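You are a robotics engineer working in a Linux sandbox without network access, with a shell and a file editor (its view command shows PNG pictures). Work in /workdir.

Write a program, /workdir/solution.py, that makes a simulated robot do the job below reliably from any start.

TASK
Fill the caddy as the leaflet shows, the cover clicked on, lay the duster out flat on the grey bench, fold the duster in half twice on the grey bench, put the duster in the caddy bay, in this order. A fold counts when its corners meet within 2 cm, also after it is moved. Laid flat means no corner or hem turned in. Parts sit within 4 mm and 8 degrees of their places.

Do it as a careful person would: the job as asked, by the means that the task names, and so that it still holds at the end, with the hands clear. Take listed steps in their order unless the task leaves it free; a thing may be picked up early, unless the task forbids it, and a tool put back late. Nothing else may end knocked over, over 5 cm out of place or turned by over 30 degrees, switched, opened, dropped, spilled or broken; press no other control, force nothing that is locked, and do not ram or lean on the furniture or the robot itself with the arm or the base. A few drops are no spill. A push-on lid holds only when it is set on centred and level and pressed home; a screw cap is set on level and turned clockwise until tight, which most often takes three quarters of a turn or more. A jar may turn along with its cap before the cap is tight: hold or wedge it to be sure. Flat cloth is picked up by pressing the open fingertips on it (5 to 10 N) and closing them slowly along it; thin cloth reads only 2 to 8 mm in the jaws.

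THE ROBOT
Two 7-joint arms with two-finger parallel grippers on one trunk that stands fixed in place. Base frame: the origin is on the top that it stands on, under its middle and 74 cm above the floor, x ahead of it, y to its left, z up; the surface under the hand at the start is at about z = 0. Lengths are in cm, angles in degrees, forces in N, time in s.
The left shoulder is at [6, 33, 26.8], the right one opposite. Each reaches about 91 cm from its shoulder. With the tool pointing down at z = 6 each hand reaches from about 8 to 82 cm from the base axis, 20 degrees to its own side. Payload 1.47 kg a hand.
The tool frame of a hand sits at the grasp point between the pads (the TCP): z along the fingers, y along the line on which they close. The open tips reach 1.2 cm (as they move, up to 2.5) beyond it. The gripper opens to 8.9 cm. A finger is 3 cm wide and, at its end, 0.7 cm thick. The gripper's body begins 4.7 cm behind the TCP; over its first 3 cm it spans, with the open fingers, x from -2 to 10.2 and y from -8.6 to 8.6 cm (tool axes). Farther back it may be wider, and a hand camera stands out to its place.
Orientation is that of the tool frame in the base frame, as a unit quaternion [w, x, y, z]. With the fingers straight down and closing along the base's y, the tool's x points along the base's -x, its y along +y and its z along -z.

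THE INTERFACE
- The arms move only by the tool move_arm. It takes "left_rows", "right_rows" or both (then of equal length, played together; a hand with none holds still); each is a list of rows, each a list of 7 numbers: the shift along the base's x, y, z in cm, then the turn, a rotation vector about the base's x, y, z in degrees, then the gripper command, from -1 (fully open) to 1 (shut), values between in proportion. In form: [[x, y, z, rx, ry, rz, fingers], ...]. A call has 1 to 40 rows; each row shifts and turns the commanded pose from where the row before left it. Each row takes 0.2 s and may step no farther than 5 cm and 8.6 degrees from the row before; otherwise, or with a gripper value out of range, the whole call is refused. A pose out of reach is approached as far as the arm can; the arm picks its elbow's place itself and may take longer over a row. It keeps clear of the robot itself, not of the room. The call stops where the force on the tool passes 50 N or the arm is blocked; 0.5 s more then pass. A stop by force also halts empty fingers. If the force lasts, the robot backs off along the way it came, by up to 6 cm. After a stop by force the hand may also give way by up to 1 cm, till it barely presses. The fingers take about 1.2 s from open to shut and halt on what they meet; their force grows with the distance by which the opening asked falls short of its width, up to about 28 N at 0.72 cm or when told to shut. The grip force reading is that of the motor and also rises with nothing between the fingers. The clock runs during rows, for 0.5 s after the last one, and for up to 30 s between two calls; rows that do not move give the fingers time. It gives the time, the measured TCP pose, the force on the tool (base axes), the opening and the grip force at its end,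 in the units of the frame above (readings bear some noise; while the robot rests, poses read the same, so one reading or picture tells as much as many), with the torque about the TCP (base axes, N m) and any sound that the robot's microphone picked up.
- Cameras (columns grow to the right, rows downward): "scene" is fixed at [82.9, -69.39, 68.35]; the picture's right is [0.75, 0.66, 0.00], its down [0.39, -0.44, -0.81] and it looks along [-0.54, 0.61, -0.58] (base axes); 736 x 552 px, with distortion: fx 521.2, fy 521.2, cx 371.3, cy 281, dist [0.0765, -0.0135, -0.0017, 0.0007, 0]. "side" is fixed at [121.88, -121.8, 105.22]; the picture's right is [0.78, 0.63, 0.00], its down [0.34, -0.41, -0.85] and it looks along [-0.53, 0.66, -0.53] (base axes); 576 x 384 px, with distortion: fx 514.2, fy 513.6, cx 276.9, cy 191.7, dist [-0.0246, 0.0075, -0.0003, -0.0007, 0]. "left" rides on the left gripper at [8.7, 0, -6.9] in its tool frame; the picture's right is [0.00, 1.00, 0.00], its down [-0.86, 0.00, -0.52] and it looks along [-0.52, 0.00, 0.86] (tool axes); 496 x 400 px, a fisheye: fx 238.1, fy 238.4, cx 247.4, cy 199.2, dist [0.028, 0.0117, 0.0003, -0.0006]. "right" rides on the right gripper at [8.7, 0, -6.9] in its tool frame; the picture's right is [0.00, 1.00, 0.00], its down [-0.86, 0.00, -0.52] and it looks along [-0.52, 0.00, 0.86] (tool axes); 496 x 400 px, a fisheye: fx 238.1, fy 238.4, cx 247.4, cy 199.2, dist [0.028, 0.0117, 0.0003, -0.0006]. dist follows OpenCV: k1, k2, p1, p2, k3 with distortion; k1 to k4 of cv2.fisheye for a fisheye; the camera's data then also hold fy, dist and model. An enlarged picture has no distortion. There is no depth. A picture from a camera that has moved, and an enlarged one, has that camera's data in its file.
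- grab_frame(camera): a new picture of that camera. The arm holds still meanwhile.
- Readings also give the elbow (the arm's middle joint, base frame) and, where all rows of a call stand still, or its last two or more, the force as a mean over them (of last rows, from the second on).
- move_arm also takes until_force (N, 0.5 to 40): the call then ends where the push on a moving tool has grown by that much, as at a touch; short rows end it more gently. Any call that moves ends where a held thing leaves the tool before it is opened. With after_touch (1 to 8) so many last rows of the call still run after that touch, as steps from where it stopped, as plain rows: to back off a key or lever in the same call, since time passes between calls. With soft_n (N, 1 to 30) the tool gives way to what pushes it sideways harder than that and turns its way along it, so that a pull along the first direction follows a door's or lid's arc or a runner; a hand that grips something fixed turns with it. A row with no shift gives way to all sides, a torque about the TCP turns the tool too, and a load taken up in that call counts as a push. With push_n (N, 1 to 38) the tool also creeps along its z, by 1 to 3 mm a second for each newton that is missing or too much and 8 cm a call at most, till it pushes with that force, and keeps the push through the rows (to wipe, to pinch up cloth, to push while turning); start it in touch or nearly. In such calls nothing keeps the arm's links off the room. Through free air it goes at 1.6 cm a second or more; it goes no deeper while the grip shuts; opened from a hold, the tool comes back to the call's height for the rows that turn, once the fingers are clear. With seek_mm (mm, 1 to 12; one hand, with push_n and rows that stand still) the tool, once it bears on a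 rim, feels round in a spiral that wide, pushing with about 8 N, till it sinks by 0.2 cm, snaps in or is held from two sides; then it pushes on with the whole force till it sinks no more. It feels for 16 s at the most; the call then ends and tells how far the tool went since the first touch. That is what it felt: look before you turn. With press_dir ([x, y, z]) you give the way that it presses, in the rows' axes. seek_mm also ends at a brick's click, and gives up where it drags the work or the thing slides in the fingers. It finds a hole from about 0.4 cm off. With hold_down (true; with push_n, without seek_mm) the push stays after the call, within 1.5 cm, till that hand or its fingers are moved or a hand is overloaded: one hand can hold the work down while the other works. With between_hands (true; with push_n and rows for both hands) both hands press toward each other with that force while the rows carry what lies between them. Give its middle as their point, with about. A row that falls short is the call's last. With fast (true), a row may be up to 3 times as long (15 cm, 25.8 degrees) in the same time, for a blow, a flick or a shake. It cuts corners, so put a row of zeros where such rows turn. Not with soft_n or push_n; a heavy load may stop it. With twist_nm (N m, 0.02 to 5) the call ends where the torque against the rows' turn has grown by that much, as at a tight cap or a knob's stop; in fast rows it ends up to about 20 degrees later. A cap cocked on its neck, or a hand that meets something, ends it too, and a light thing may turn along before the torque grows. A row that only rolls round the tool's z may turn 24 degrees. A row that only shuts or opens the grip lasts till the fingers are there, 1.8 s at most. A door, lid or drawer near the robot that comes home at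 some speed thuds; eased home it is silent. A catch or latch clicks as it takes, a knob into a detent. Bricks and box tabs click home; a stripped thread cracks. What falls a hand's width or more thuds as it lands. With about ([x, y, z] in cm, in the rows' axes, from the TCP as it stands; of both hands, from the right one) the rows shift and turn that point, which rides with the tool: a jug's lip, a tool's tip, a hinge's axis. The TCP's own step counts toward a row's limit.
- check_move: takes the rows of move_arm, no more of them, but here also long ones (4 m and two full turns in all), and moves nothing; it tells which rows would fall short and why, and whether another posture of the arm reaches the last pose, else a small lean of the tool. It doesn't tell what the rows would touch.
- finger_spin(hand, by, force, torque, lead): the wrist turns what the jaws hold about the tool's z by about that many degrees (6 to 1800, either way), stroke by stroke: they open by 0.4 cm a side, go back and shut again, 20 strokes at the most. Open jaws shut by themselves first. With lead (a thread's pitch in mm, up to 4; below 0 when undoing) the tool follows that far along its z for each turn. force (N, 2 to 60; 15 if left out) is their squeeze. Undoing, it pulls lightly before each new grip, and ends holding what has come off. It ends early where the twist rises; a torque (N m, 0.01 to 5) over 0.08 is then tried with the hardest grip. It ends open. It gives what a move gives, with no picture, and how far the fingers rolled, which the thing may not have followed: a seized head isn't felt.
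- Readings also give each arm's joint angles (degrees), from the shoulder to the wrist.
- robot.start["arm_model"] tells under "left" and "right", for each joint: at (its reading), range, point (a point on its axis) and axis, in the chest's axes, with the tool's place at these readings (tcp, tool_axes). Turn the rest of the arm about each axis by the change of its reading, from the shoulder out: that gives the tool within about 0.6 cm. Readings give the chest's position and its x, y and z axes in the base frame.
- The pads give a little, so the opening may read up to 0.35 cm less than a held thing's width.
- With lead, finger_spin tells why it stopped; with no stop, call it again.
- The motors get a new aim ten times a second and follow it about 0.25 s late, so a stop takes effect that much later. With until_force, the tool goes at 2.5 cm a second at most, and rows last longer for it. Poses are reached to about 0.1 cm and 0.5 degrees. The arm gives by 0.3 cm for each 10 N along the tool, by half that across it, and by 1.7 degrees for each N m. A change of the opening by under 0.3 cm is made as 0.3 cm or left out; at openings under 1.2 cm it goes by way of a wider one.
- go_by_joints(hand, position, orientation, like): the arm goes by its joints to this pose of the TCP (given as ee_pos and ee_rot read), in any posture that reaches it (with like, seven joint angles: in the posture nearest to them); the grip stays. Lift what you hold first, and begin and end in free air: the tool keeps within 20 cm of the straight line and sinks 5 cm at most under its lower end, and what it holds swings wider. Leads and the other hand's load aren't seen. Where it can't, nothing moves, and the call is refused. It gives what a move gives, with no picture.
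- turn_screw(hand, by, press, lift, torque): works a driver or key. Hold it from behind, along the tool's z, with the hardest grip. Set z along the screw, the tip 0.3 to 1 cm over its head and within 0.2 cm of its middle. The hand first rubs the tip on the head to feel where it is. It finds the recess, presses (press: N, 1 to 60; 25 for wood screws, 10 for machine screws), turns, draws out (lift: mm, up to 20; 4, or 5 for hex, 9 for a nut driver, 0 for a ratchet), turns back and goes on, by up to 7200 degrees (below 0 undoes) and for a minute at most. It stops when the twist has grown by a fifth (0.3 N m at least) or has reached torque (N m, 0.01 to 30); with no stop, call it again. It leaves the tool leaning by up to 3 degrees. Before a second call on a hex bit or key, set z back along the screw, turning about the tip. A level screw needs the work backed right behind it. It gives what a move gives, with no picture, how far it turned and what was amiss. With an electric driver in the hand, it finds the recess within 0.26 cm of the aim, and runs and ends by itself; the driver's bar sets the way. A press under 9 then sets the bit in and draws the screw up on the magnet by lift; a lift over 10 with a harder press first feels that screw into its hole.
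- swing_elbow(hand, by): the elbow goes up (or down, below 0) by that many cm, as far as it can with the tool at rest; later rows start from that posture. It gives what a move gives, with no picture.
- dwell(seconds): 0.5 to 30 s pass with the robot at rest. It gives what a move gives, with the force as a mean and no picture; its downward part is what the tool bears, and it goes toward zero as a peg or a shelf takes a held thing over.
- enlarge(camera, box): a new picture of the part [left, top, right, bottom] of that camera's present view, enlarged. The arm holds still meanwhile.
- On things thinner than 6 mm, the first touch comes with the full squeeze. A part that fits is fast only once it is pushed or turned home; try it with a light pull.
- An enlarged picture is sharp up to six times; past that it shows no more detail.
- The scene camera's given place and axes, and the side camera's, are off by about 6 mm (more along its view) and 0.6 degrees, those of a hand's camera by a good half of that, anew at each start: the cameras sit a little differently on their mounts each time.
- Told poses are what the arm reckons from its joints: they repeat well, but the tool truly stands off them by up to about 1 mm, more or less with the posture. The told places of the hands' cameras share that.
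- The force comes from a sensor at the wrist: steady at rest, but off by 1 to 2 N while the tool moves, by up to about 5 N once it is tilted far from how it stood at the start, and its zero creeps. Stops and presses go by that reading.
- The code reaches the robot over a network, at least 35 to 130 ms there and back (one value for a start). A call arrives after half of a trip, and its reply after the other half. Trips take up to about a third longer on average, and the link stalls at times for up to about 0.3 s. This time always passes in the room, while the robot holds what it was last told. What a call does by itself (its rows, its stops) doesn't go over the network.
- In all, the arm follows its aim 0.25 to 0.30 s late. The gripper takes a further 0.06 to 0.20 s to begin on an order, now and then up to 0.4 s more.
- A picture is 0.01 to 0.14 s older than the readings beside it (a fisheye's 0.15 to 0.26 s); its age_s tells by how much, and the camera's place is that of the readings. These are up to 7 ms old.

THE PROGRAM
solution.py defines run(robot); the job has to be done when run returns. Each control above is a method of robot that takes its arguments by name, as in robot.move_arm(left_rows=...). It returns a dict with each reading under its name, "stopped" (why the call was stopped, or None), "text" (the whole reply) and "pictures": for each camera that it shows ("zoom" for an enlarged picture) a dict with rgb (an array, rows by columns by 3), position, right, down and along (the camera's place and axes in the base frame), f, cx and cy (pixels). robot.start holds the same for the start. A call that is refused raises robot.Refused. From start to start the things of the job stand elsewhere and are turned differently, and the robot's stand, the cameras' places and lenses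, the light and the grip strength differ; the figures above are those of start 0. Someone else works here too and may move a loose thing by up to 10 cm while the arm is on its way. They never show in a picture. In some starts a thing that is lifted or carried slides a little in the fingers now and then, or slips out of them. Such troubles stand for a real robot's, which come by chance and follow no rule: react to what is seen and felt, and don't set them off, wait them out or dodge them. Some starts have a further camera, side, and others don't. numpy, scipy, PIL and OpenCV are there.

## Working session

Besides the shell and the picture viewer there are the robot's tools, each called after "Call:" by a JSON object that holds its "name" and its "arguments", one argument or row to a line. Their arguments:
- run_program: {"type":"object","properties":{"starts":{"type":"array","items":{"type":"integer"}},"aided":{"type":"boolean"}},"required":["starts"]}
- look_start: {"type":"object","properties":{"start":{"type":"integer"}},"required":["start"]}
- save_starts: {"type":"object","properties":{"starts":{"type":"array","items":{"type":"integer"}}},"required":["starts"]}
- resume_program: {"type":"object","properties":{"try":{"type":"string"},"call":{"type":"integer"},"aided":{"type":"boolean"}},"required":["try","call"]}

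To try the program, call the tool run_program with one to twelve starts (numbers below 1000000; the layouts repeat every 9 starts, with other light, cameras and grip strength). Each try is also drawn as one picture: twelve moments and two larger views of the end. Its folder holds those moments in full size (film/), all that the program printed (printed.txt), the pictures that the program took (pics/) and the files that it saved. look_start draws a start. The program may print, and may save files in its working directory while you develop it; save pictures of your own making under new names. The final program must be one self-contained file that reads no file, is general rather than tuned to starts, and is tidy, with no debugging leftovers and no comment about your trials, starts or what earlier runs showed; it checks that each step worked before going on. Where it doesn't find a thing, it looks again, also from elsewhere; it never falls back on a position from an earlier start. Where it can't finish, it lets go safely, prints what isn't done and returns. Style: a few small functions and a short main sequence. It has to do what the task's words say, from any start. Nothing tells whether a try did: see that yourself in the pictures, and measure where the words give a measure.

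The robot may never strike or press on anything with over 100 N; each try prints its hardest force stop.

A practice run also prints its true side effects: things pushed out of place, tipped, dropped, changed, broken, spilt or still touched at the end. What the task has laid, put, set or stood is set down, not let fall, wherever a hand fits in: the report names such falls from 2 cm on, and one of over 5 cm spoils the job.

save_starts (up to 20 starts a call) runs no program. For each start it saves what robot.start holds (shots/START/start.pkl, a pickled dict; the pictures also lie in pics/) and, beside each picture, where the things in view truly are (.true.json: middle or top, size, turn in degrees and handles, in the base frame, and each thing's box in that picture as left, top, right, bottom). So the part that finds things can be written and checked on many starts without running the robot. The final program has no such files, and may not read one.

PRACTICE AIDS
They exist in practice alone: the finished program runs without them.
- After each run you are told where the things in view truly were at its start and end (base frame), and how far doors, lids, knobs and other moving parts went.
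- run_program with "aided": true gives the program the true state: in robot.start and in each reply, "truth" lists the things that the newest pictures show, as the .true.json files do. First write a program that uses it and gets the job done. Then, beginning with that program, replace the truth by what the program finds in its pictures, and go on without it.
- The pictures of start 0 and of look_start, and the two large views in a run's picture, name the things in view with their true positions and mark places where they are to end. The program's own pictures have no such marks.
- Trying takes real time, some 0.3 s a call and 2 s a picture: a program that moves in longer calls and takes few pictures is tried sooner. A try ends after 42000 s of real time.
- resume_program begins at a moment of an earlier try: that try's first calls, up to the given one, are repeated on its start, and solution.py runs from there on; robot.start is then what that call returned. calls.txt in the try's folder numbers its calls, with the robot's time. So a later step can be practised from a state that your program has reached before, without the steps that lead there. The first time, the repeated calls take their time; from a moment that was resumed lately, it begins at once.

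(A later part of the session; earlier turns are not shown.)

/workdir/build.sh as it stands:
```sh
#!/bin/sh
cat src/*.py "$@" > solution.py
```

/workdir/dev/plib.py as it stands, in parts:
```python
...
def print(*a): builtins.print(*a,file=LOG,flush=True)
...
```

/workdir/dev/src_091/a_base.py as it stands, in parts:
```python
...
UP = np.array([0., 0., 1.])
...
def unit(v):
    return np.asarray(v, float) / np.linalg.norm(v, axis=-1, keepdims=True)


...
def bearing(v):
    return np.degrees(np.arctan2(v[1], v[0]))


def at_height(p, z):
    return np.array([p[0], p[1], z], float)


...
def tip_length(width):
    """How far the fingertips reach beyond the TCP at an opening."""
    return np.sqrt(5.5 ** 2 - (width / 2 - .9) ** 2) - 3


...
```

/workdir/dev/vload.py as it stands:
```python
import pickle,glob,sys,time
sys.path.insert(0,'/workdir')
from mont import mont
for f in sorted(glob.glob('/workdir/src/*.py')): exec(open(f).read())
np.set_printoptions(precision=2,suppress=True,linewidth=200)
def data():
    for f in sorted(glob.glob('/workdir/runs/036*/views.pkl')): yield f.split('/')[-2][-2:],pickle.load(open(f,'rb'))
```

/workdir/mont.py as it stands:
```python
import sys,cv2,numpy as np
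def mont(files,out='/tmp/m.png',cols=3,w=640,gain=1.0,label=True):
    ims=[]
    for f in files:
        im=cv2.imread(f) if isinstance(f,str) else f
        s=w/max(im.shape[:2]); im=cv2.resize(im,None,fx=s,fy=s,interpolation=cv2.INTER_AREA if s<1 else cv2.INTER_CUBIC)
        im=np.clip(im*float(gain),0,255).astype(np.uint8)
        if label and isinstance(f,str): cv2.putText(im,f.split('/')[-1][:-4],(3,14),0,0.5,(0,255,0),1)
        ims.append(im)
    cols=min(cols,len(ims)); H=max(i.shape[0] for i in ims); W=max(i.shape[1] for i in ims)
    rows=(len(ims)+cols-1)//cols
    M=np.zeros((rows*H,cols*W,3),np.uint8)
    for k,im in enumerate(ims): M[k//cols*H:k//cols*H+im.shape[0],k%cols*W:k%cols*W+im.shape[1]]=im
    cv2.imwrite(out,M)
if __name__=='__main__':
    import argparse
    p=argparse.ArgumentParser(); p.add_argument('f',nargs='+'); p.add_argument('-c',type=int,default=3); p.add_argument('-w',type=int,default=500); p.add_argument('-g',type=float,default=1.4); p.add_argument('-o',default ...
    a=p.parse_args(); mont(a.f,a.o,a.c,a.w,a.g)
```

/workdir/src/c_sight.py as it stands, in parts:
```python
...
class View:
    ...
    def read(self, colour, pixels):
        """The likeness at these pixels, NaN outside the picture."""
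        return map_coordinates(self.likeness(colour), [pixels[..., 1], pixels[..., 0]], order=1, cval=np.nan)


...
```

View /workdir/runs/092_start218/film.png

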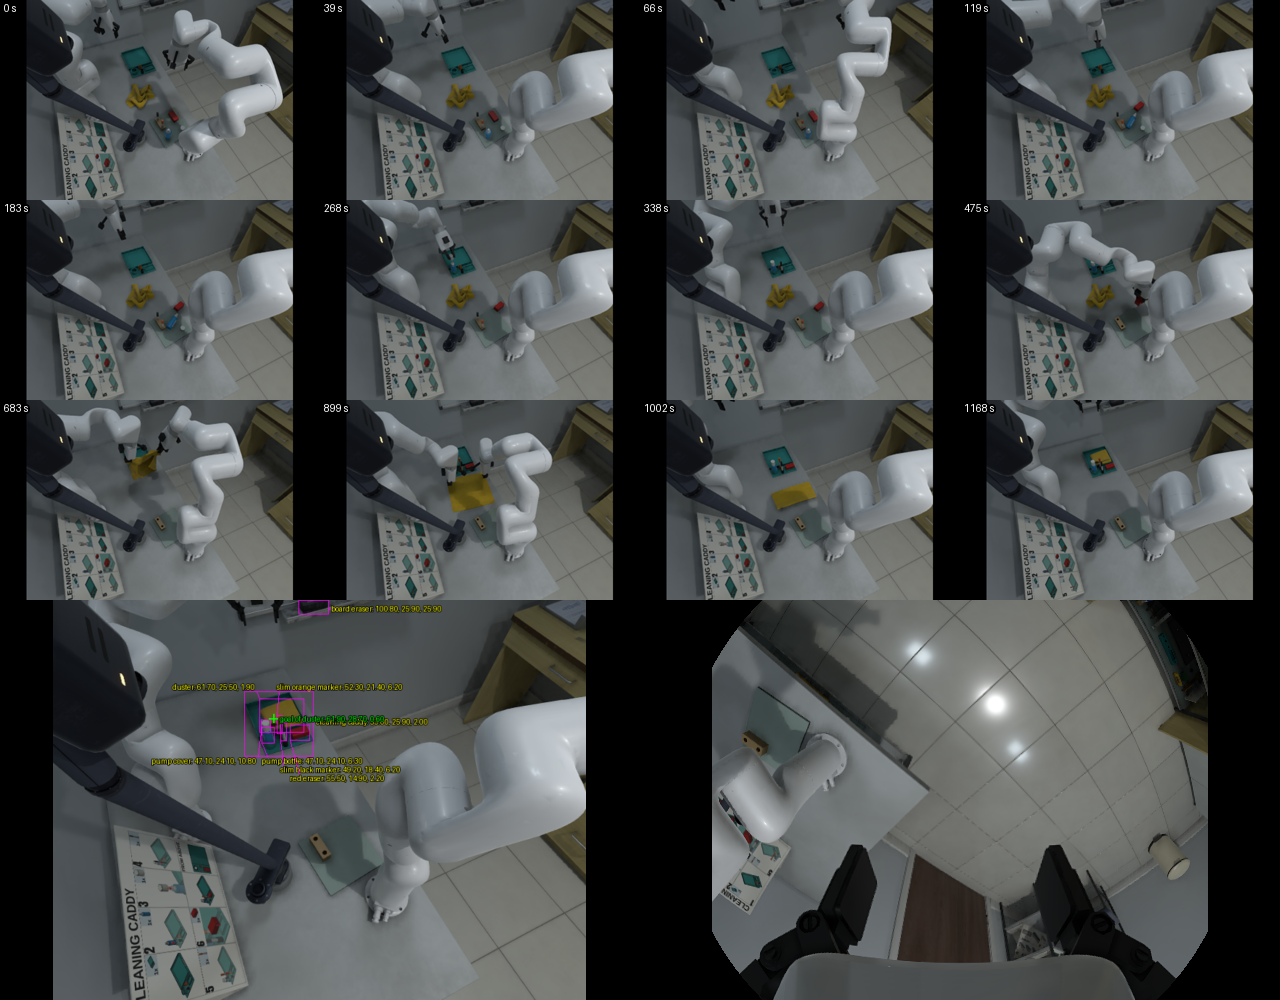

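```bash
cd /workdir && cat dev/f1v.py dev/ev4.py; python3 dev/f1v.py '092*' 2
```

```text
# python3 dev/f1v.py GLOBS KIND [cols w] : rectified views after each F1 (KIND 1), F2 (2) or carry (4)
exec(open('/workdir/dev/vload.py').read())
ims=[]; K=int(sys.argv[2])
for d in sum((sorted(glob.glob('/workdir/runs/'+g)) for g in sys.argv[1].split(',')),[]):
  D=pickle.load(open(d+'/views.pkl','rb')); E=pickle.load(open(d+'/events.pkl','rb'))
  for j,e in enumerate(E):
    if e['kind']!='lay' or [x for x in E[:j] if x['kind']=='pinch'][-1]['layers']!=K or (K==1 and len(e['stroke'])==1): continue
    i=next((i for i,v in enumerate(D) if 'outline' in v and v['n']>e['n']),None)
    if i is None: continue
    v=min(D[i-2:i+1],key=lambda v:v['pic']['along'][2]) if len(sys.argv)<6 else D[i-int(sys.argv[5])]
    V=View(v['pic'],v['hand'],v['fix']); o=D[i]['outline']; c=middle(o); u=e['r'] if K<4 else heading(180); w=np.cross(u,UP); H,W=(10,18) if K==1 else (11,11)
    G=c+.8*UP+np.arange(-H,H,.07)[:,None,None]*u-np.arange(-W,W,.07)[None,:,None]*w; P=V.project(G).astype(np.float32)
    im=np.clip(cv2.remap(V.rgb,P[...,0],P[...,1],cv2.INTER_CUBIC)[...,::-1]*(135/np.median(V.rgb)),0,255).astype(np.uint8).copy()
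    px=lambda q:(int((W-(q-c)@w)/.07),int((H+(q-c)@u)/.07))
    for t in D[i]['truth'] or []:
        if t['name']=='duster':
            for k,q in enumerate(t['own_corners']): cv2.circle(im,px(np.array(q)),3,(0,0,255),-1); cv2.putText(im,'%d:%.1f'%(k,q[2]),px(np.array(q)),0,.45,(200,0,0),1)
    cv2.putText(im,d[-3:]+' '+str(*e['par'].values())+' %.0f'%bearing(u),(5,15),0,.5,(0,255,0)); ims.append(im)
mont(ims,cols=min(len(ims),int(sys.argv[3]) if len(sys.argv)>3 else 3),w=int(sys.argv[4]) if len(sys.argv)>4 else 460)
# layer offsets (u: from spine 1, v: from spine 2) relative to the bottom corner, after fold 1, fold 2 and the carry
import sys,glob,pickle,numpy as np
for d in sorted(sum((glob.glob('runs/'+g) for g in sys.argv[1:]),[])):
    try: E=pickle.load(open(d+'/events.pkl','rb'))
    except Exception: continue
    order=None
    for i,e in enumerate(E):
        if e['kind']!='lay': continue
        p=[x for x in E[:i] if x['kind']=='pinch'][-1]; see=next((x for x in E[i:] if x['kind']=='see'),None)
        if not see or not see['truth']: continue
        T=see['truth']; c=np.array(T['own_corners']); mx=np.linalg.norm(c[:,None,:2]-c[:,:2],axis=2).max()
        show=lambda:' '.join('%4.1f,%4.1f|'%((c[k]-c[order[0]])@u,(c[k]-c[order[0]])@v) for k in order[1:])+' MAX %.1f 3D %.1f z%s w%.1f'%(mx,np.linalg.norm(c-np.roll(c,1,0),axis=1).max(),','.join('%.1f'%z for z in c[order,2]),*p['w'].values())
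        if len(e['stroke'])==2:
            u=e['r']; v=np.cross(u,[0,0,1.]); o=np.argsort(-c@v); c0=np.array(p['truth']['own_corners']); on=np.cross(p['pose']['left'][0]-p['pose']['right'][0],[0,0,1.]); on*=np.sign(np.cross(e['stroke']['left'][-1][0]-e['stroke']['right'][-1][0],[0,0,1.])@-u); R,L=(x[np.argsort(-c0[x]@on)] for x in (o[:2],o[2:])); order=[*R,*L[::-1]]
            print('\n'+d[14:],*e['par'].values(),'AB'[R[1]%2],'%.1f,%.1f'%tuple(p['w'].values()),'F1 %4.1f,%4.1f %4.1f,%4.1f'%tuple((c[k[1]]-c[k[0]])@w for k in (R,L) for w in (u,v)),end='')
        elif order and p['layers']==2: print('  F2',*e['par'].values(),show(),end='')
        elif order and p['layers']==4:
            a0=np.cross(next(iter(p['stroke'].values()))[0][1][:,1],[0,0,1.]); a1=e['r']@a0; an=np.arctan2(a1[1],a1[0])-np.arctan2(a0[1],a0[0])
            Rz=np.array([[np.cos(an),-np.sin(an),0],[np.sin(an),np.cos(an),0],[0,0,1]]); u,v=Rz@u,Rz@v
            print('  CA',*e['par'].values(),show(),'o%.2f'%T['lies_open'],end='')
print()Traceback (most recent call last):
  File "/workdir/dev/f1v.py", line 11, in <module>
    V=View(v['pic'],v['hand'],v['fix']); o=D[i]['outline']; c=middle(o); u=e['r'] if K<4 else heading(180); w=np.cross(u,UP); H,W=(10,18) if K==1 else (11,11)
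                                                                                                              ~~~~~~~~^^^^^^
    raise ValueError("At least one array has zero dimension")
ValueError: At least one array has zero dimension
```

View /tmp/m.png

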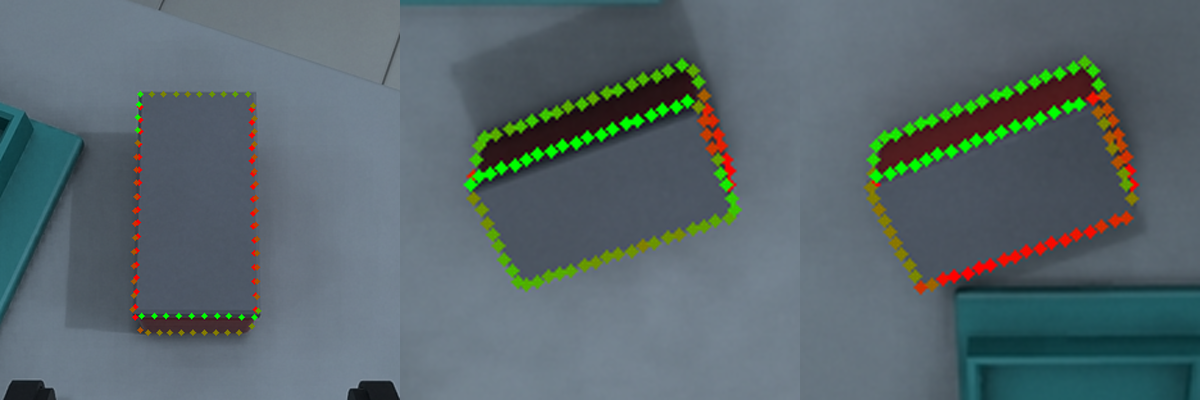

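```bash
cd /workdir && sed -i "s/u=e\['r'\] if K<4 else heading(180)/u=[x['r'] for x in E[:j+1] if x['kind']=='lay' and len(x['stroke'])==2][-1] if K<4 else heading(180)/" dev/f1v.py && python3 dev/f1v.py '092*' 2 4 380
```

```text
(no output)
```

View /tmp/m.png

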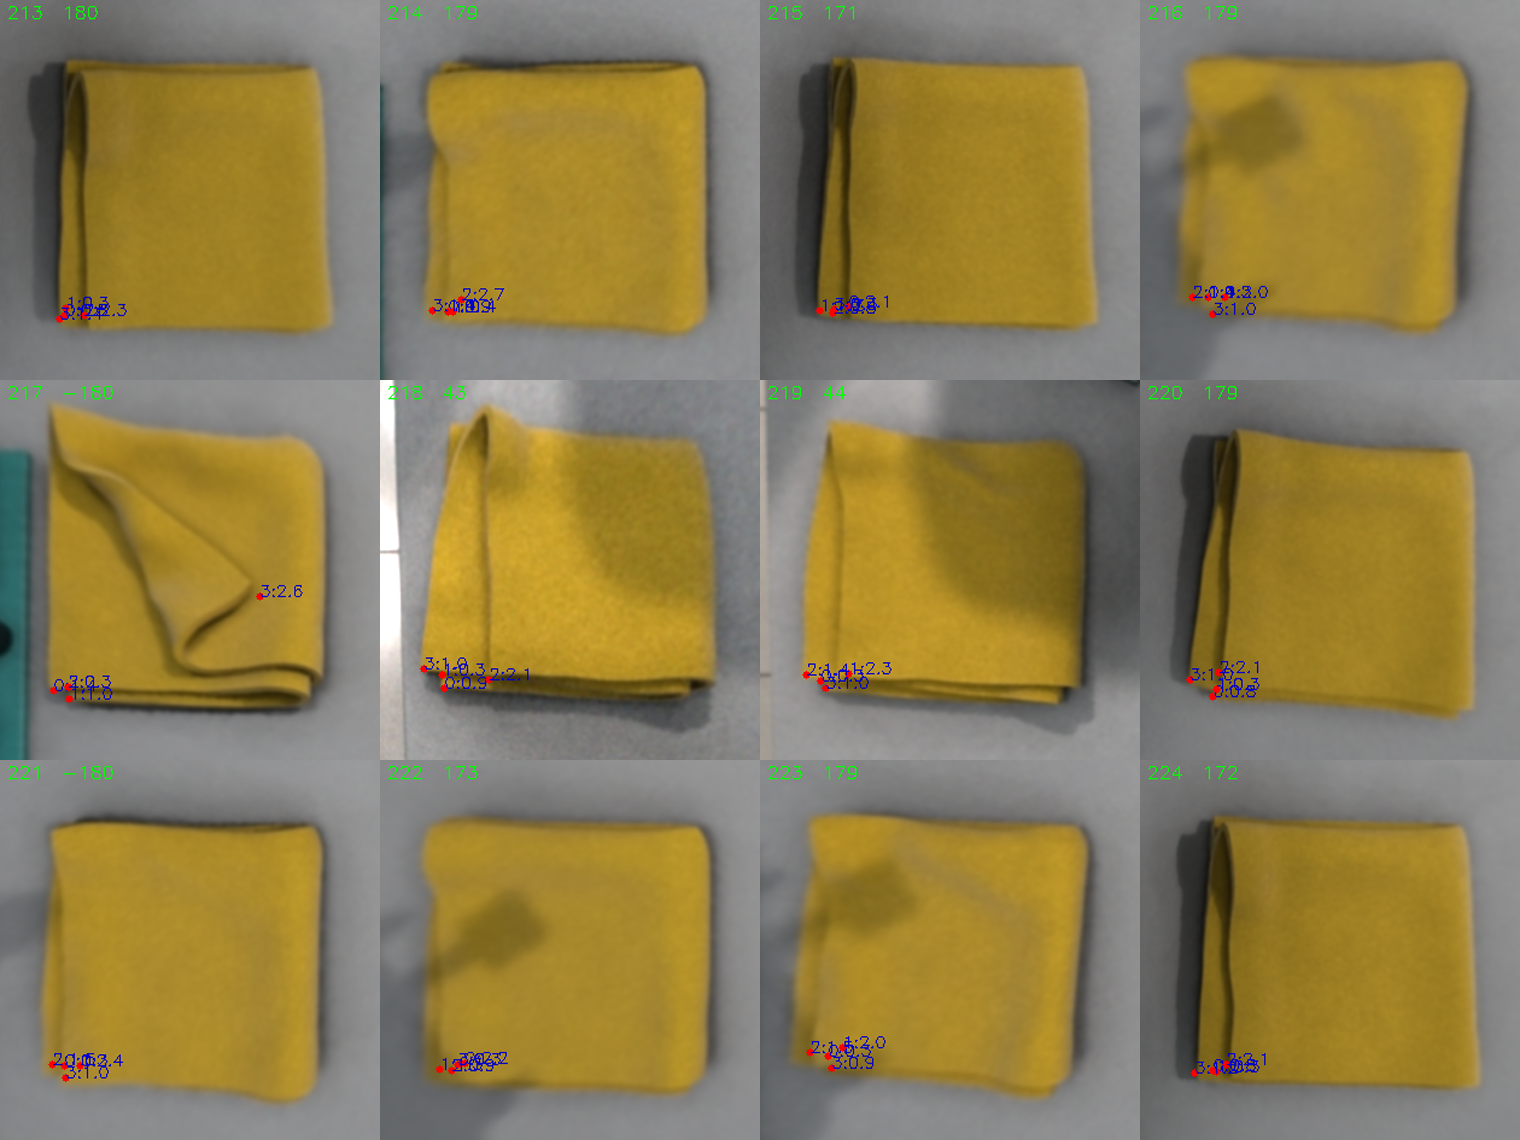

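```bash
cd /workdir && cat > dev/f2p.py <<'EOF'
exec(open('/workdir/dev/vload.py').read())
for d in sum((sorted(glob.glob('/workdir/runs/'+g)) for g in sys.argv[1].split(',')),[]):
  E=pickle.load(open(d+'/events.pkl','rb'))
  for j,e in enumerate(E):
    if e['kind']=='pinch' and e['layers']==2:
        (h,p),=e['stroke'].items(); ah=unit(at_height(p[7][0]-p[2][0],0)); side=np.cross(UP,ah)
        see=next((x for x in E[j:] if x['kind']=='see'),None); c=np.array(see['truth']['own_corners']); mx=np.linalg.norm(c[:,None,:2]-c[:,:2],axis=2).max()
        u=[x['r'] for x in E[:j+1] if x['kind']=='lay' and len(x['stroke'])==2][-1]
        c0=np.array(e['truth']['own_corners']); tips=p[2][0]+tip_length(p[2][2])*p[2][1][:,2]-ah*p[2][2]/2; k=np.argsort(c0@ah)[:2]; k=k[np.argsort(c0[k,2])]
        print(d[-12:],'#',e['n'],h,'ahead %.0f'%bearing(ah),'cam.u %.1f'%(p[2][1][:,0]@u),'tilt %.0f %.0f'%tuple(np.degrees(np.arcsin(-p[i][1][:,2]@u)) for i in (2,7)),'w %.2f'%e['w'][h],'bite',(tips-c0[k])@ah,'z %.2f'%e['pose'][h][0][2],'MAX %.1f'%mx)
EOF
python3 dev/f2p.py '092*'; cat dev/s19.py; grep -n "DID fold_once" -A14 runs/092_start218/log.txt | cut -c1-200
```

```text
092_start213 # 326 left ahead 91 cam.u -1.0 tilt -12 -11 w 1.08 bite [0.32 0.11] z 3.14 MAX 1.4
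092_start214 # 369 left ahead 90 cam.u -1.0 tilt -12 -12 w 0.96 bite [0.55 0.15] z 3.27 MAX 1.8
092_start215 # 307 left ahead 81 cam.u -1.0 tilt 0 0 w 1.05 bite [0.34 0.18] z 3.08 MAX 1.7
092_start216 # 363 left ahead 88 cam.u -1.0 tilt -12 -12 w 0.84 bite [0.22 0.54] z 3.29 MAX 1.9
092_start217 # 370 left ahead 90 cam.u -0.9 tilt -24 -24 w 0.86 bite [0.41 0.61] z 3.42 MAX 13.1
092_start218 # 432 right ahead -48 cam.u 1.0 tilt 0 -1 w 0.85 bite [0.19 0.45] z 3.15 MAX 3.8
092_start219 # 409 right ahead -47 cam.u 1.0 tilt 0 -0 w 0.93 bite [0.02 0.4 ] z 3.00 MAX 2.4
092_start220 # 326 left ahead 89 cam.u -1.0 tilt -12 -12 w 1.12 bite [0.56 0.38] z 3.17 MAX 1.7
092_start221 # 350 left ahead 90 cam.u -1.0 tilt -12 -12 w 1.09 bite [0.28 0.28] z 3.21 MAX 1.6
092_start222 # 326 left ahead 83 cam.u -1.0 tilt 0 0 w 0.96 bite [0.58 0.06] z 3.08 MAX 1.5
092_start223 # 373 left ahead 88 cam.u -1.0 tilt -12 -13 w 0.92 bite [0.29 0.52] z 3.27 MAX 1.9
092_start224 # 335 left ahead 83 cam.u -1.0 tilt 0 0 w 0.96 bite [0.47 0.28] z 3.20 MAX 1.8

# ---- study: fold 2 pinch variants from a once-folded state; each run takes the next line of q.txt (first line: first run number)
import glob as _g
_Q=open('/workdir/q.txt').read().strip().split('\n')
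_K=max(int(d.split('/')[-1][:3]) for d in _g.glob('/workdir/runs/[0-9]*'))-int(_Q[0])
V=dict(w=4.5,b=.9,force=10,k=0); V.update(eval('dict(%s)'%_Q[1+min(max(_K,0),len(_Q)-2)]))
resume_from('/workdir/runs/%s/views.pkl'%V['run']); DOUBLE_PINCH=V['w'],V['b']
def _corners(rig):
    for cam in ('scene',*HANDS):
        rig.robot.grab_frame(camera=cam)
        if _truth(): return np.array(_truth()['own_corners'])
def tend_duster(rig,eyes,folds):
    E=pickle.load(open('/workdir/runs/%s/events.pkl'%V['run'],'rb')); e,see=[(e,x) for e,x in zip(E,E[1:]) if e['kind']=='lay' and len(e['stroke'])==2][V['k']]
    u=e['r']; v=np.cross(u,UP); C=box_of(see['outline'],u)[0]; c=np.array(see['truth']['own_corners']); o=np.argsort(-c@v); R,L=(x[np.argsort(c[x,2])] for x in (o[:2],o[2:])); order=[*R,*L[::-1]]
    _,st,way=rig.take_up(second_folds(np.roll(C,1,0))); h,=st
    rig.move(part(st,1,2)); rub(rig,part(st,2),V['force']); w=rig.width(h); rig.move(part(st,3,4)); snap(rig,'up',[h]); rig.move(part(st,4,-3),1.5); snap(rig,'end',[h]); w2=rig.width(h); lay(rig,part(st,-3)); c=_corners(rig)
    print(V,'w',w,w2,' '.join('%4.1f,%4.1f|'%((c[k]-c[order[0]])@u,(c[k]-c[order[0]])@v) for k in order[1:]),'MAX %.1f'%np.linalg.norm(c[:,None,:2]-c[:,:2],axis=2).max(),c[order,2])
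    return True
182:[979 #415] DID fold_once
183-[996 #424] SEE open 0.50 top 2.2 [[47.5,-3.8,1.0],[47.0,-4.4,0.3],[27.1,17.4,0.3],[27.5,18.1,1.1]] d [ 0.8  0.8 29.4 29.5 29.7 29.8]
184-[996 #424] BOX [[47.9,-3.7],[28.0,18.5],[17.4,8.6],[36.6,-13.3]] stray 0.7
185-[996 #424] chose 0.00 ['right'] room [6.16]
186-[1012 #431]   move_arm {'until_force': 3} r [24.56 11.59  3.04] F[-0.7 -1.   2. ] w4.91 stopped in row 10 (right hand): the force on the tool change
187-[1014 #432]   move_arm {'push_n': 10, 'press_dir': [0, 0, -1]} r [26.04 10.24  3.15] F[-2.7  1.7 10.9] w0.85 
188-[1032 #440] DID fold_again
189-[1049 #450] SEE open 0.28 top 4.2 [[47.6,-3.7,0.9],[47.1,-4.3,0.3],[45.5,-2.1,2.1],[47.6,-5.3,1.0]] d [0.8 1.1 1.6 2.6 2.7 3.8]
190-[1049 #450] BOX [[47.9,-4.7],[37.9,8.1],[27.4,-2.1],[36.5,-13.8]] stray 0.9
191-[1049 #450] CREASE 0.060
192-[1057 #454] fit 2 ['caddy'] [ 0.27 -0.1  -0.  ] 0.68
193-[1057 #454] chose 0.00 ['left'] room [8.45]
194-[1057 #454] chose 0.00 ['left'] room [8.45]
195-[1075 #461] DID pat
196-[1075 #461] chose 1.24 ['left'] room [0.87]
```

```bash
cd /workdir && sed -i 's/_,st,way=rig.take_up/_,st=rig.take_up/' dev/s19.py && cat > q.txt <<'EOF'
93
run='092_start218',w=4.9,b=.25
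run='092_start218',w=4.9,b=.5
run='092_start218',w=4.9,b=.75
EOF
./build.sh dev/spy.py dev/cspy.py dev/s19.py; cat dev/sv.py
```

```text
# montage of snaps: sv.py RUNGLOB TAGPREFIX CAMS [cols] [w] [slice]
import sys,glob,pickle,cv2,numpy as np
sys.path.insert(0,'/workdir'); from mont import mont
a=sys.argv; ims=[]; cols=int(a[4]) if len(a)>4 else 8; w=int(a[5]) if len(a)>5 else 200
for d in sum((sorted(glob.glob('/workdir/runs/'+g)) for g in a[1].split(',')),[]):
    try: S=pickle.load(open(d+'/snaps.pkl','rb'))
    except Exception: continue
    for cam in a[3]:
        import re
        L=[s for s in S if re.match(a[2],s[0]) and s[2][0]==cam]
        if len(a)>6: L=eval('L[%s]'%a[6]) if ':' in a[6] else [L[int(k)] for k in a[6].split(',') if int(k)<len(L)]
        for tag,n,c,j in L:
            im=cv2.imdecode(j,1); im=np.clip(im*(225/np.percentile(im,98)),0,255).astype(np.uint8); im=cv2.resize(im,(w,w),interpolation=cv2.INTER_AREA)
            cv2.putText(im,'%s %s %s%d'%(d.split('start')[1],tag,cam,n),(2,12),0,.4,(0,255,0),1); ims.append(im)
mont(ims,cols=cols,w=w)
```

Call:
{"name": "resume_program", "arguments": {
  "try": "092_start218",
  "call": 424,
  "aided": true
}}

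```text
start 218: the program ran to its end; ended at 1031 s after 23 calls; force stops 0; side effects: none; picture: runs/093_start218/film.png
truly, at the start (base frame, cm): pump bottle middle [6.8, -17.0, 6.6], turned 52.0 degrees; slim black marker middle [14.2, -7.5, 6.9], turned 52.0 degrees; slim orange marker middle [10.8, -11.9, 6.9], turned 52.0 degrees; red eraser middle [20.2, -16.1, 2.5], turned 52.0 degrees; pump cover middle [14.0, -23.9, 2.6], turned 52.0 degrees; duster middle [28.4, 10.9, 2.0], its own corners [[37.9, 8.1, 0.3], [30.5, 1.3, 0.4], [17.4, 13.6, 0.3], [36.1, 20.4, 0.6]], 29% lying open; grey bench top [14.6, 18.0, 0.0], turned -135.0 degrees; caddy bay top [61.2, 29.3, 0.6], turned 45.0 degrees; cleaning caddy middle [58.4, 26.5, 2.0], turned 45.0 degrees; small parts board middle [13.8, -16.1, 1.9], turned 52.0 degrees
truly, at the end (base frame, cm): pump bottle middle [8.0, -16.2, 6.6], turned 62.0 degrees; slim black marker middle [33.6, 28.2, 0.7], turned 108.0 degrees; slim orange marker middle [34.5, 31.1, 0.7], turned -87.0 degrees; red eraser middle [20.2, -14.0, 2.5], turned 53.0 degrees; pump cover middle [47.2, 21.9, 2.3], turned 37.0 degrees; duster middle [37.4, -2.9, 1.4], its own corners [[49.4, 1.2, 0.3], [44.3, -7.7, 0.3], [41.0, -1.2, 2.4], [41.8, 2.8, 1.4]], 30% lying open; grey bench top [14.6, 18.0, 0.0], turned -135.0 degrees; caddy bay top [62.3, 27.1, 0.6], turned 44.0 degrees; small parts board middle [13.8, -16.1, 1.9], turned 52.0 degrees; cleaning caddy middle [59.4, 24.3, 2.0], turned 44.0 degrees
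{'w': 4.9, 'b': 0.25, 'force': 10, 'k': 0, 'run': '092_start218'} w 1.01 0.88  9.8,-3.1|  5.3,-9.4|  2.0,-7.0| MAX 10.8 [0.3 0.3 1.4 2.4]
```

Call:
{"name": "resume_program", "arguments": {
  "try": "092_start218",
  "call": 424,
  "aided": true
}}

```text
start 218: the program ran to its end; ended at 1031 s after 23 calls; force stops 0; side effects: none; picture: runs/094_start218/film.png
truly, at the start (base frame, cm): pump bottle middle [6.8, -17.0, 6.6], turned 52.0 degrees; slim black marker middle [14.2, -7.5, 6.9], turned 52.0 degrees; slim orange marker middle [10.8, -11.9, 6.9], turned 52.0 degrees; red eraser middle [20.2, -16.1, 2.5], turned 52.0 degrees; pump cover middle [14.0, -23.9, 2.6], turned 52.0 degrees; duster middle [28.4, 10.9, 2.0], its own corners [[37.9, 8.1, 0.3], [30.5, 1.3, 0.4], [17.4, 13.6, 0.3], [36.1, 20.4, 0.6]], 29% lying open; grey bench top [14.6, 18.0, 0.0], turned -135.0 degrees; caddy bay top [61.2, 29.3, 0.6], turned 45.0 degrees; cleaning caddy middle [58.4, 26.5, 2.0], turned 45.0 degrees; small parts board middle [13.8, -16.1, 1.9], turned 52.0 degrees
truly, at the end (base frame, cm): pump bottle middle [8.0, -16.2, 6.6], turned 62.0 degrees; slim black marker middle [33.6, 28.2, 0.7], turned 108.0 degrees; slim orange marker middle [34.5, 31.1, 0.7], turned -87.0 degrees; red eraser middle [20.2, -14.0, 2.5], turned 53.0 degrees; pump cover middle [47.2, 21.9, 2.3], turned 37.0 degrees; duster middle [37.5, -2.9, 1.5], its own corners [[49.6, 1.3, 0.3], [44.6, -7.6, 0.3], [41.9, -1.8, 3.1], [42.3, 2.8, 1.4]], 29% lying open; grey bench top [14.6, 18.0, 0.0], turned -135.0 degrees; caddy bay top [62.3, 27.1, 0.6], turned 44.0 degrees; small parts board middle [13.8, -16.1, 1.9], turned 52.0 degrees; cleaning caddy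 middle [59.4, 24.3, 2.0], turned 44.0 degrees
{'w': 4.9, 'b': 0.5, 'force': 10, 'k': 0, 'run': '092_start218'} w 1.01 0.85  9.7,-3.1|  5.4,-9.2|  2.0,-6.1| MAX 10.7 [0.3 0.3 1.4 3.1]
```

Call:
{"name": "resume_program", "arguments": {
  "try": "092_start218",
  "call": 424,
  "aided": true
}}

```text
start 218: the program ran to its end; ended at 1030 s after 23 calls; force stops 0; side effects: none; picture: runs/095_start218/film.png
truly, at the start (base frame, cm): pump bottle middle [6.8, -17.0, 6.6], turned 52.0 degrees; slim black marker middle [14.2, -7.5, 6.9], turned 52.0 degrees; slim orange marker middle [10.8, -11.9, 6.9], turned 52.0 degrees; red eraser middle [20.2, -16.1, 2.5], turned 52.0 degrees; pump cover middle [14.0, -23.9, 2.6], turned 52.0 degrees; duster middle [28.4, 10.9, 2.0], its own corners [[37.9, 8.1, 0.3], [30.5, 1.3, 0.4], [17.4, 13.6, 0.3], [36.1, 20.4, 0.6]], 29% lying open; grey bench top [14.6, 18.0, 0.0], turned -135.0 degrees; caddy bay top [61.2, 29.3, 0.6], turned 45.0 degrees; cleaning caddy middle [58.4, 26.5, 2.0], turned 45.0 degrees; small parts board middle [13.8, -16.1, 1.9], turned 52.0 degrees
truly, at the end (base frame, cm): pump bottle middle [8.0, -16.2, 6.6], turned 62.0 degrees; slim black marker middle [33.6, 28.2, 0.7], turned 108.0 degrees; slim orange marker middle [34.5, 31.1, 0.7], turned -87.0 degrees; red eraser middle [20.2, -14.0, 2.5], turned 53.0 degrees; pump cover middle [47.2, 21.9, 2.3], turned 37.0 degrees; duster middle [37.6, -2.9, 1.4], its own corners [[49.4, 1.3, 0.3], [44.2, -7.5, 0.3], [41.0, -1.2, 2.4], [42.1, 2.7, 1.4]], 29% lying open; grey bench top [14.6, 18.0, 0.0], turned -135.0 degrees; caddy bay top [62.3, 27.1, 0.6], turned 44.0 degrees; small parts board middle [13.8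, -16.1, 1.9], turned 52.0 degrees; cleaning caddy middle [59.4, 24.3, 2.0], turned 44.0 degrees
{'w': 4.9, 'b': 0.75, 'force': 10, 'k': 0, 'run': '092_start218'} w 0.92 0.85  9.8,-2.9|  5.4,-8.9|  1.9,-6.8| MAX 10.4 [0.3 0.3 1.4 2.4]
```

```bash
cd /workdir; grep "DID fold_once" -A1 runs/092_start219/log.txt | cut -c1-150; cat > q.txt <<'EOF'
96
run='092_start219',w=4.9,b=.25
run='092_start219',w=4.9,b=.5
run='092_start219',w=4.9,b=.75
EOF
```

```text
[917 #384] DID fold_once
[948 #400] SEE open 0.51 top 1.8 [[46.4,-3.3,0.3],[26.0,18.4,0.3],[26.2,19.1,0.8],[46.4,-2.7,1.7]] d [ 0.6  0.7 29.3 29.7 29.8 30.2]
```

Call:
{"name": "resume_program", "arguments": {
  "try": "092_start219",
  "call": 400,
  "aided": true
}}

```text
start 219: the program ran to its end; ended at 983 s after 26 calls; force stops 0; side effects: none; picture: runs/096_start219/film.png
truly, at the start (base frame, cm): pump bottle middle [8.9, -11.6, 6.6], turned 19.0 degrees; slim black marker middle [20.2, -7.6, 6.9], turned 19.0 degrees; slim orange marker middle [15.0, -9.4, 6.9], turned 19.0 degrees; red eraser middle [20.7, -18.1, 2.5], turned 19.0 degrees; pump cover middle [11.2, -21.4, 2.6], turned 19.0 degrees; duster middle [28.4, 10.9, 2.0], its own corners [[37.9, 8.1, 0.3], [30.5, 1.3, 0.4], [17.4, 13.6, 0.3], [36.1, 20.4, 0.6]], 29% lying open; grey bench top [14.6, 18.0, 0.0], turned -135.0 degrees; caddy bay top [61.2, 29.3, 0.6], turned 45.0 degrees; cleaning caddy middle [58.4, 26.5, 2.0], turned 45.0 degrees; small parts board middle [15.2, -14.7, 1.9], turned 19.0 degrees
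truly, at the end (base frame, cm): pump bottle middle [46.0, 23.7, 6.3], turned 33.0 degrees; slim black marker middle [48.1, 18.0, 6.2], turned -54.0 degrees; slim orange marker middle [51.2, 21.0, 6.2], turned 11.0 degrees; red eraser middle [54.4, 14.7, 2.2], turned -46.0 degrees; pump cover middle [46.0, 23.7, 10.8], turned 14.0 degrees; duster middle [36.6, -2.2, 1.2], its own corners [[46.6, -3.3, 0.3], [45.1, -1.9, 2.3], [46.9, -3.6, 1.5], [46.7, -2.7, 1.0]], 27% lying open; grey bench top [14.6, 18.0, 0.0], turned -135.0 degrees; caddy bay top [60.8, 28.4, 0.6], turned 44.0 degrees; small parts board middle [15.3, -14.7, 1.9], turned 19.0 degrees; cleaning caddy middle [57.9, 25.7, 2.0], turned 44.0 degrees
{'w': 4.9, 'b': 0.25, 'force': 10, 'k': 0, 'run': '092_start219'} w 0.96 0.84  0.5,-0.4|  0.0, 0.4| -0.1,-2.0| MAX 2.5 [0.3 1.  1.5 2.3]
```

Call:
{"name": "resume_program", "arguments": {
  "try": "092_start219",
  "call": 400,
  "aided": true
}}

```text
start 219: the program ran to its end; ended at 983 s after 26 calls; force stops 0; side effects: none; picture: runs/097_start219/film.png
truly, at the start (base frame, cm): pump bottle middle [8.9, -11.6, 6.6], turned 19.0 degrees; slim black marker middle [20.2, -7.6, 6.9], turned 19.0 degrees; slim orange marker middle [15.0, -9.4, 6.9], turned 19.0 degrees; red eraser middle [20.7, -18.1, 2.5], turned 19.0 degrees; pump cover middle [11.2, -21.4, 2.6], turned 19.0 degrees; duster middle [28.4, 10.9, 2.0], its own corners [[37.9, 8.1, 0.3], [30.5, 1.3, 0.4], [17.4, 13.6, 0.3], [36.1, 20.4, 0.6]], 29% lying open; grey bench top [14.6, 18.0, 0.0], turned -135.0 degrees; caddy bay top [61.2, 29.3, 0.6], turned 45.0 degrees; cleaning caddy middle [58.4, 26.5, 2.0], turned 45.0 degrees; small parts board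 middle [15.2, -14.7, 1.9], turned 19.0 degrees
truly, at the end (base frame, cm): pump bottle middle [46.0, 23.7, 6.3], turned 33.0 degrees; slim black marker middle [48.1, 18.0, 6.2], turned -54.0 degrees; slim orange marker middle [51.2, 21.0, 6.2], turned 11.0 degrees; red eraser middle [54.4, 14.7, 2.2], turned -46.0 degrees; pump cover middle [46.0, 23.7, 10.8], turned 14.0 degrees; duster middle [36.9, -2.5, 1.2], its own corners [[46.5, -3.4, 0.3], [45.9, -2.6, 2.0], [47.3, -3.9, 1.5], [46.7, -2.8, 0.9]], 27% lying open; grey bench top [14.6, 18.0, 0.0], turned -135.0 degrees; caddy bay top [60.8, 28.4, 0.6], turned 44.0 degrees; small parts board middle [15.3, -14.7, 1.9], turned 19.0 degrees; cleaning caddy middle [57.9, 25.7, 2.0], turned 44.0 degrees
{'w': 4.9, 'b': 0.5, 'force': 10, 'k': 0, 'run': '092_start219'} w 0.99 0.84  0.6,-0.3|  0.2, 0.9|  0.1,-1.0| MAX 1.9 [0.3 0.9 1.5 2. ]
```

Call:
{"name": "resume_program", "arguments": {
  "try": "092_start219",
  "call": 400,
  "aided": true
}}

```text
start 219: the program ran to its end; ended at 982 s after 26 calls; force stops 0; side effects: none; picture: runs/098_start219/film.png
truly, at the start (base frame, cm): pump bottle middle [8.9, -11.6, 6.6], turned 19.0 degrees; slim black marker middle [20.2, -7.6, 6.9], turned 19.0 degrees; slim orange marker middle [15.0, -9.4, 6.9], turned 19.0 degrees; red eraser middle [20.7, -18.1, 2.5], turned 19.0 degrees; pump cover middle [11.2, -21.4, 2.6], turned 19.0 degrees; duster middle [28.4, 10.9, 2.0], its own corners [[37.9, 8.1, 0.3], [30.5, 1.3, 0.4], [17.4, 13.6, 0.3], [36.1, 20.4, 0.6]], 29% lying open; grey bench top [14.6, 18.0, 0.0], turned -135.0 degrees; caddy bay top [61.2, 29.3, 0.6], turned 45.0 degrees; cleaning caddy middle [58.4, 26.5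, 2.0], turned 45.0 degrees; small parts board middle [15.2, -14.7, 1.9], turned 19.0 degrees
truly, at the end (base frame, cm): pump bottle middle [46.0, 23.7, 6.3], turned 33.0 degrees; slim black marker middle [48.1, 18.0, 6.2], turned -54.0 degrees; slim orange marker middle [51.2, 21.0, 6.2], turned 11.0 degrees; red eraser middle [54.4, 14.7, 2.2], turned -46.0 degrees; pump cover middle [46.0, 23.7, 10.8], turned 14.0 degrees; duster middle [36.9, -2.7, 1.2], its own corners [[46.1, -2.6, 0.3], [46.3, -3.3, 1.8], [47.5, -4.7, 0.3], [46.3, -2.0, 0.9]], 28% lying open; grey bench top [14.6, 18.0, 0.0], turned -135.0 degrees; caddy bay top [60.8, 28.4, 0.6], turned 44.0 degrees; small parts board middle [15.3, -14.7, 1.9], turned 19.0 degrees; cleaning caddy middle [57.9, 25.7, 2.0], turned 44.0 degrees
{'w': 4.9, 'b': 0.75, 'force': 10, 'k': 0, 'run': '092_start219'} w 1.05 0.99  0.6,-0.3| -0.4, 2.5| -0.3, 0.6| MAX 3.0 [0.3 0.9 0.3 1.8]
```

```bash
cd /workdir; python3 dev/sv.py '096*,097*,098*' '' rs 4 330
```

```text
(no output)
```

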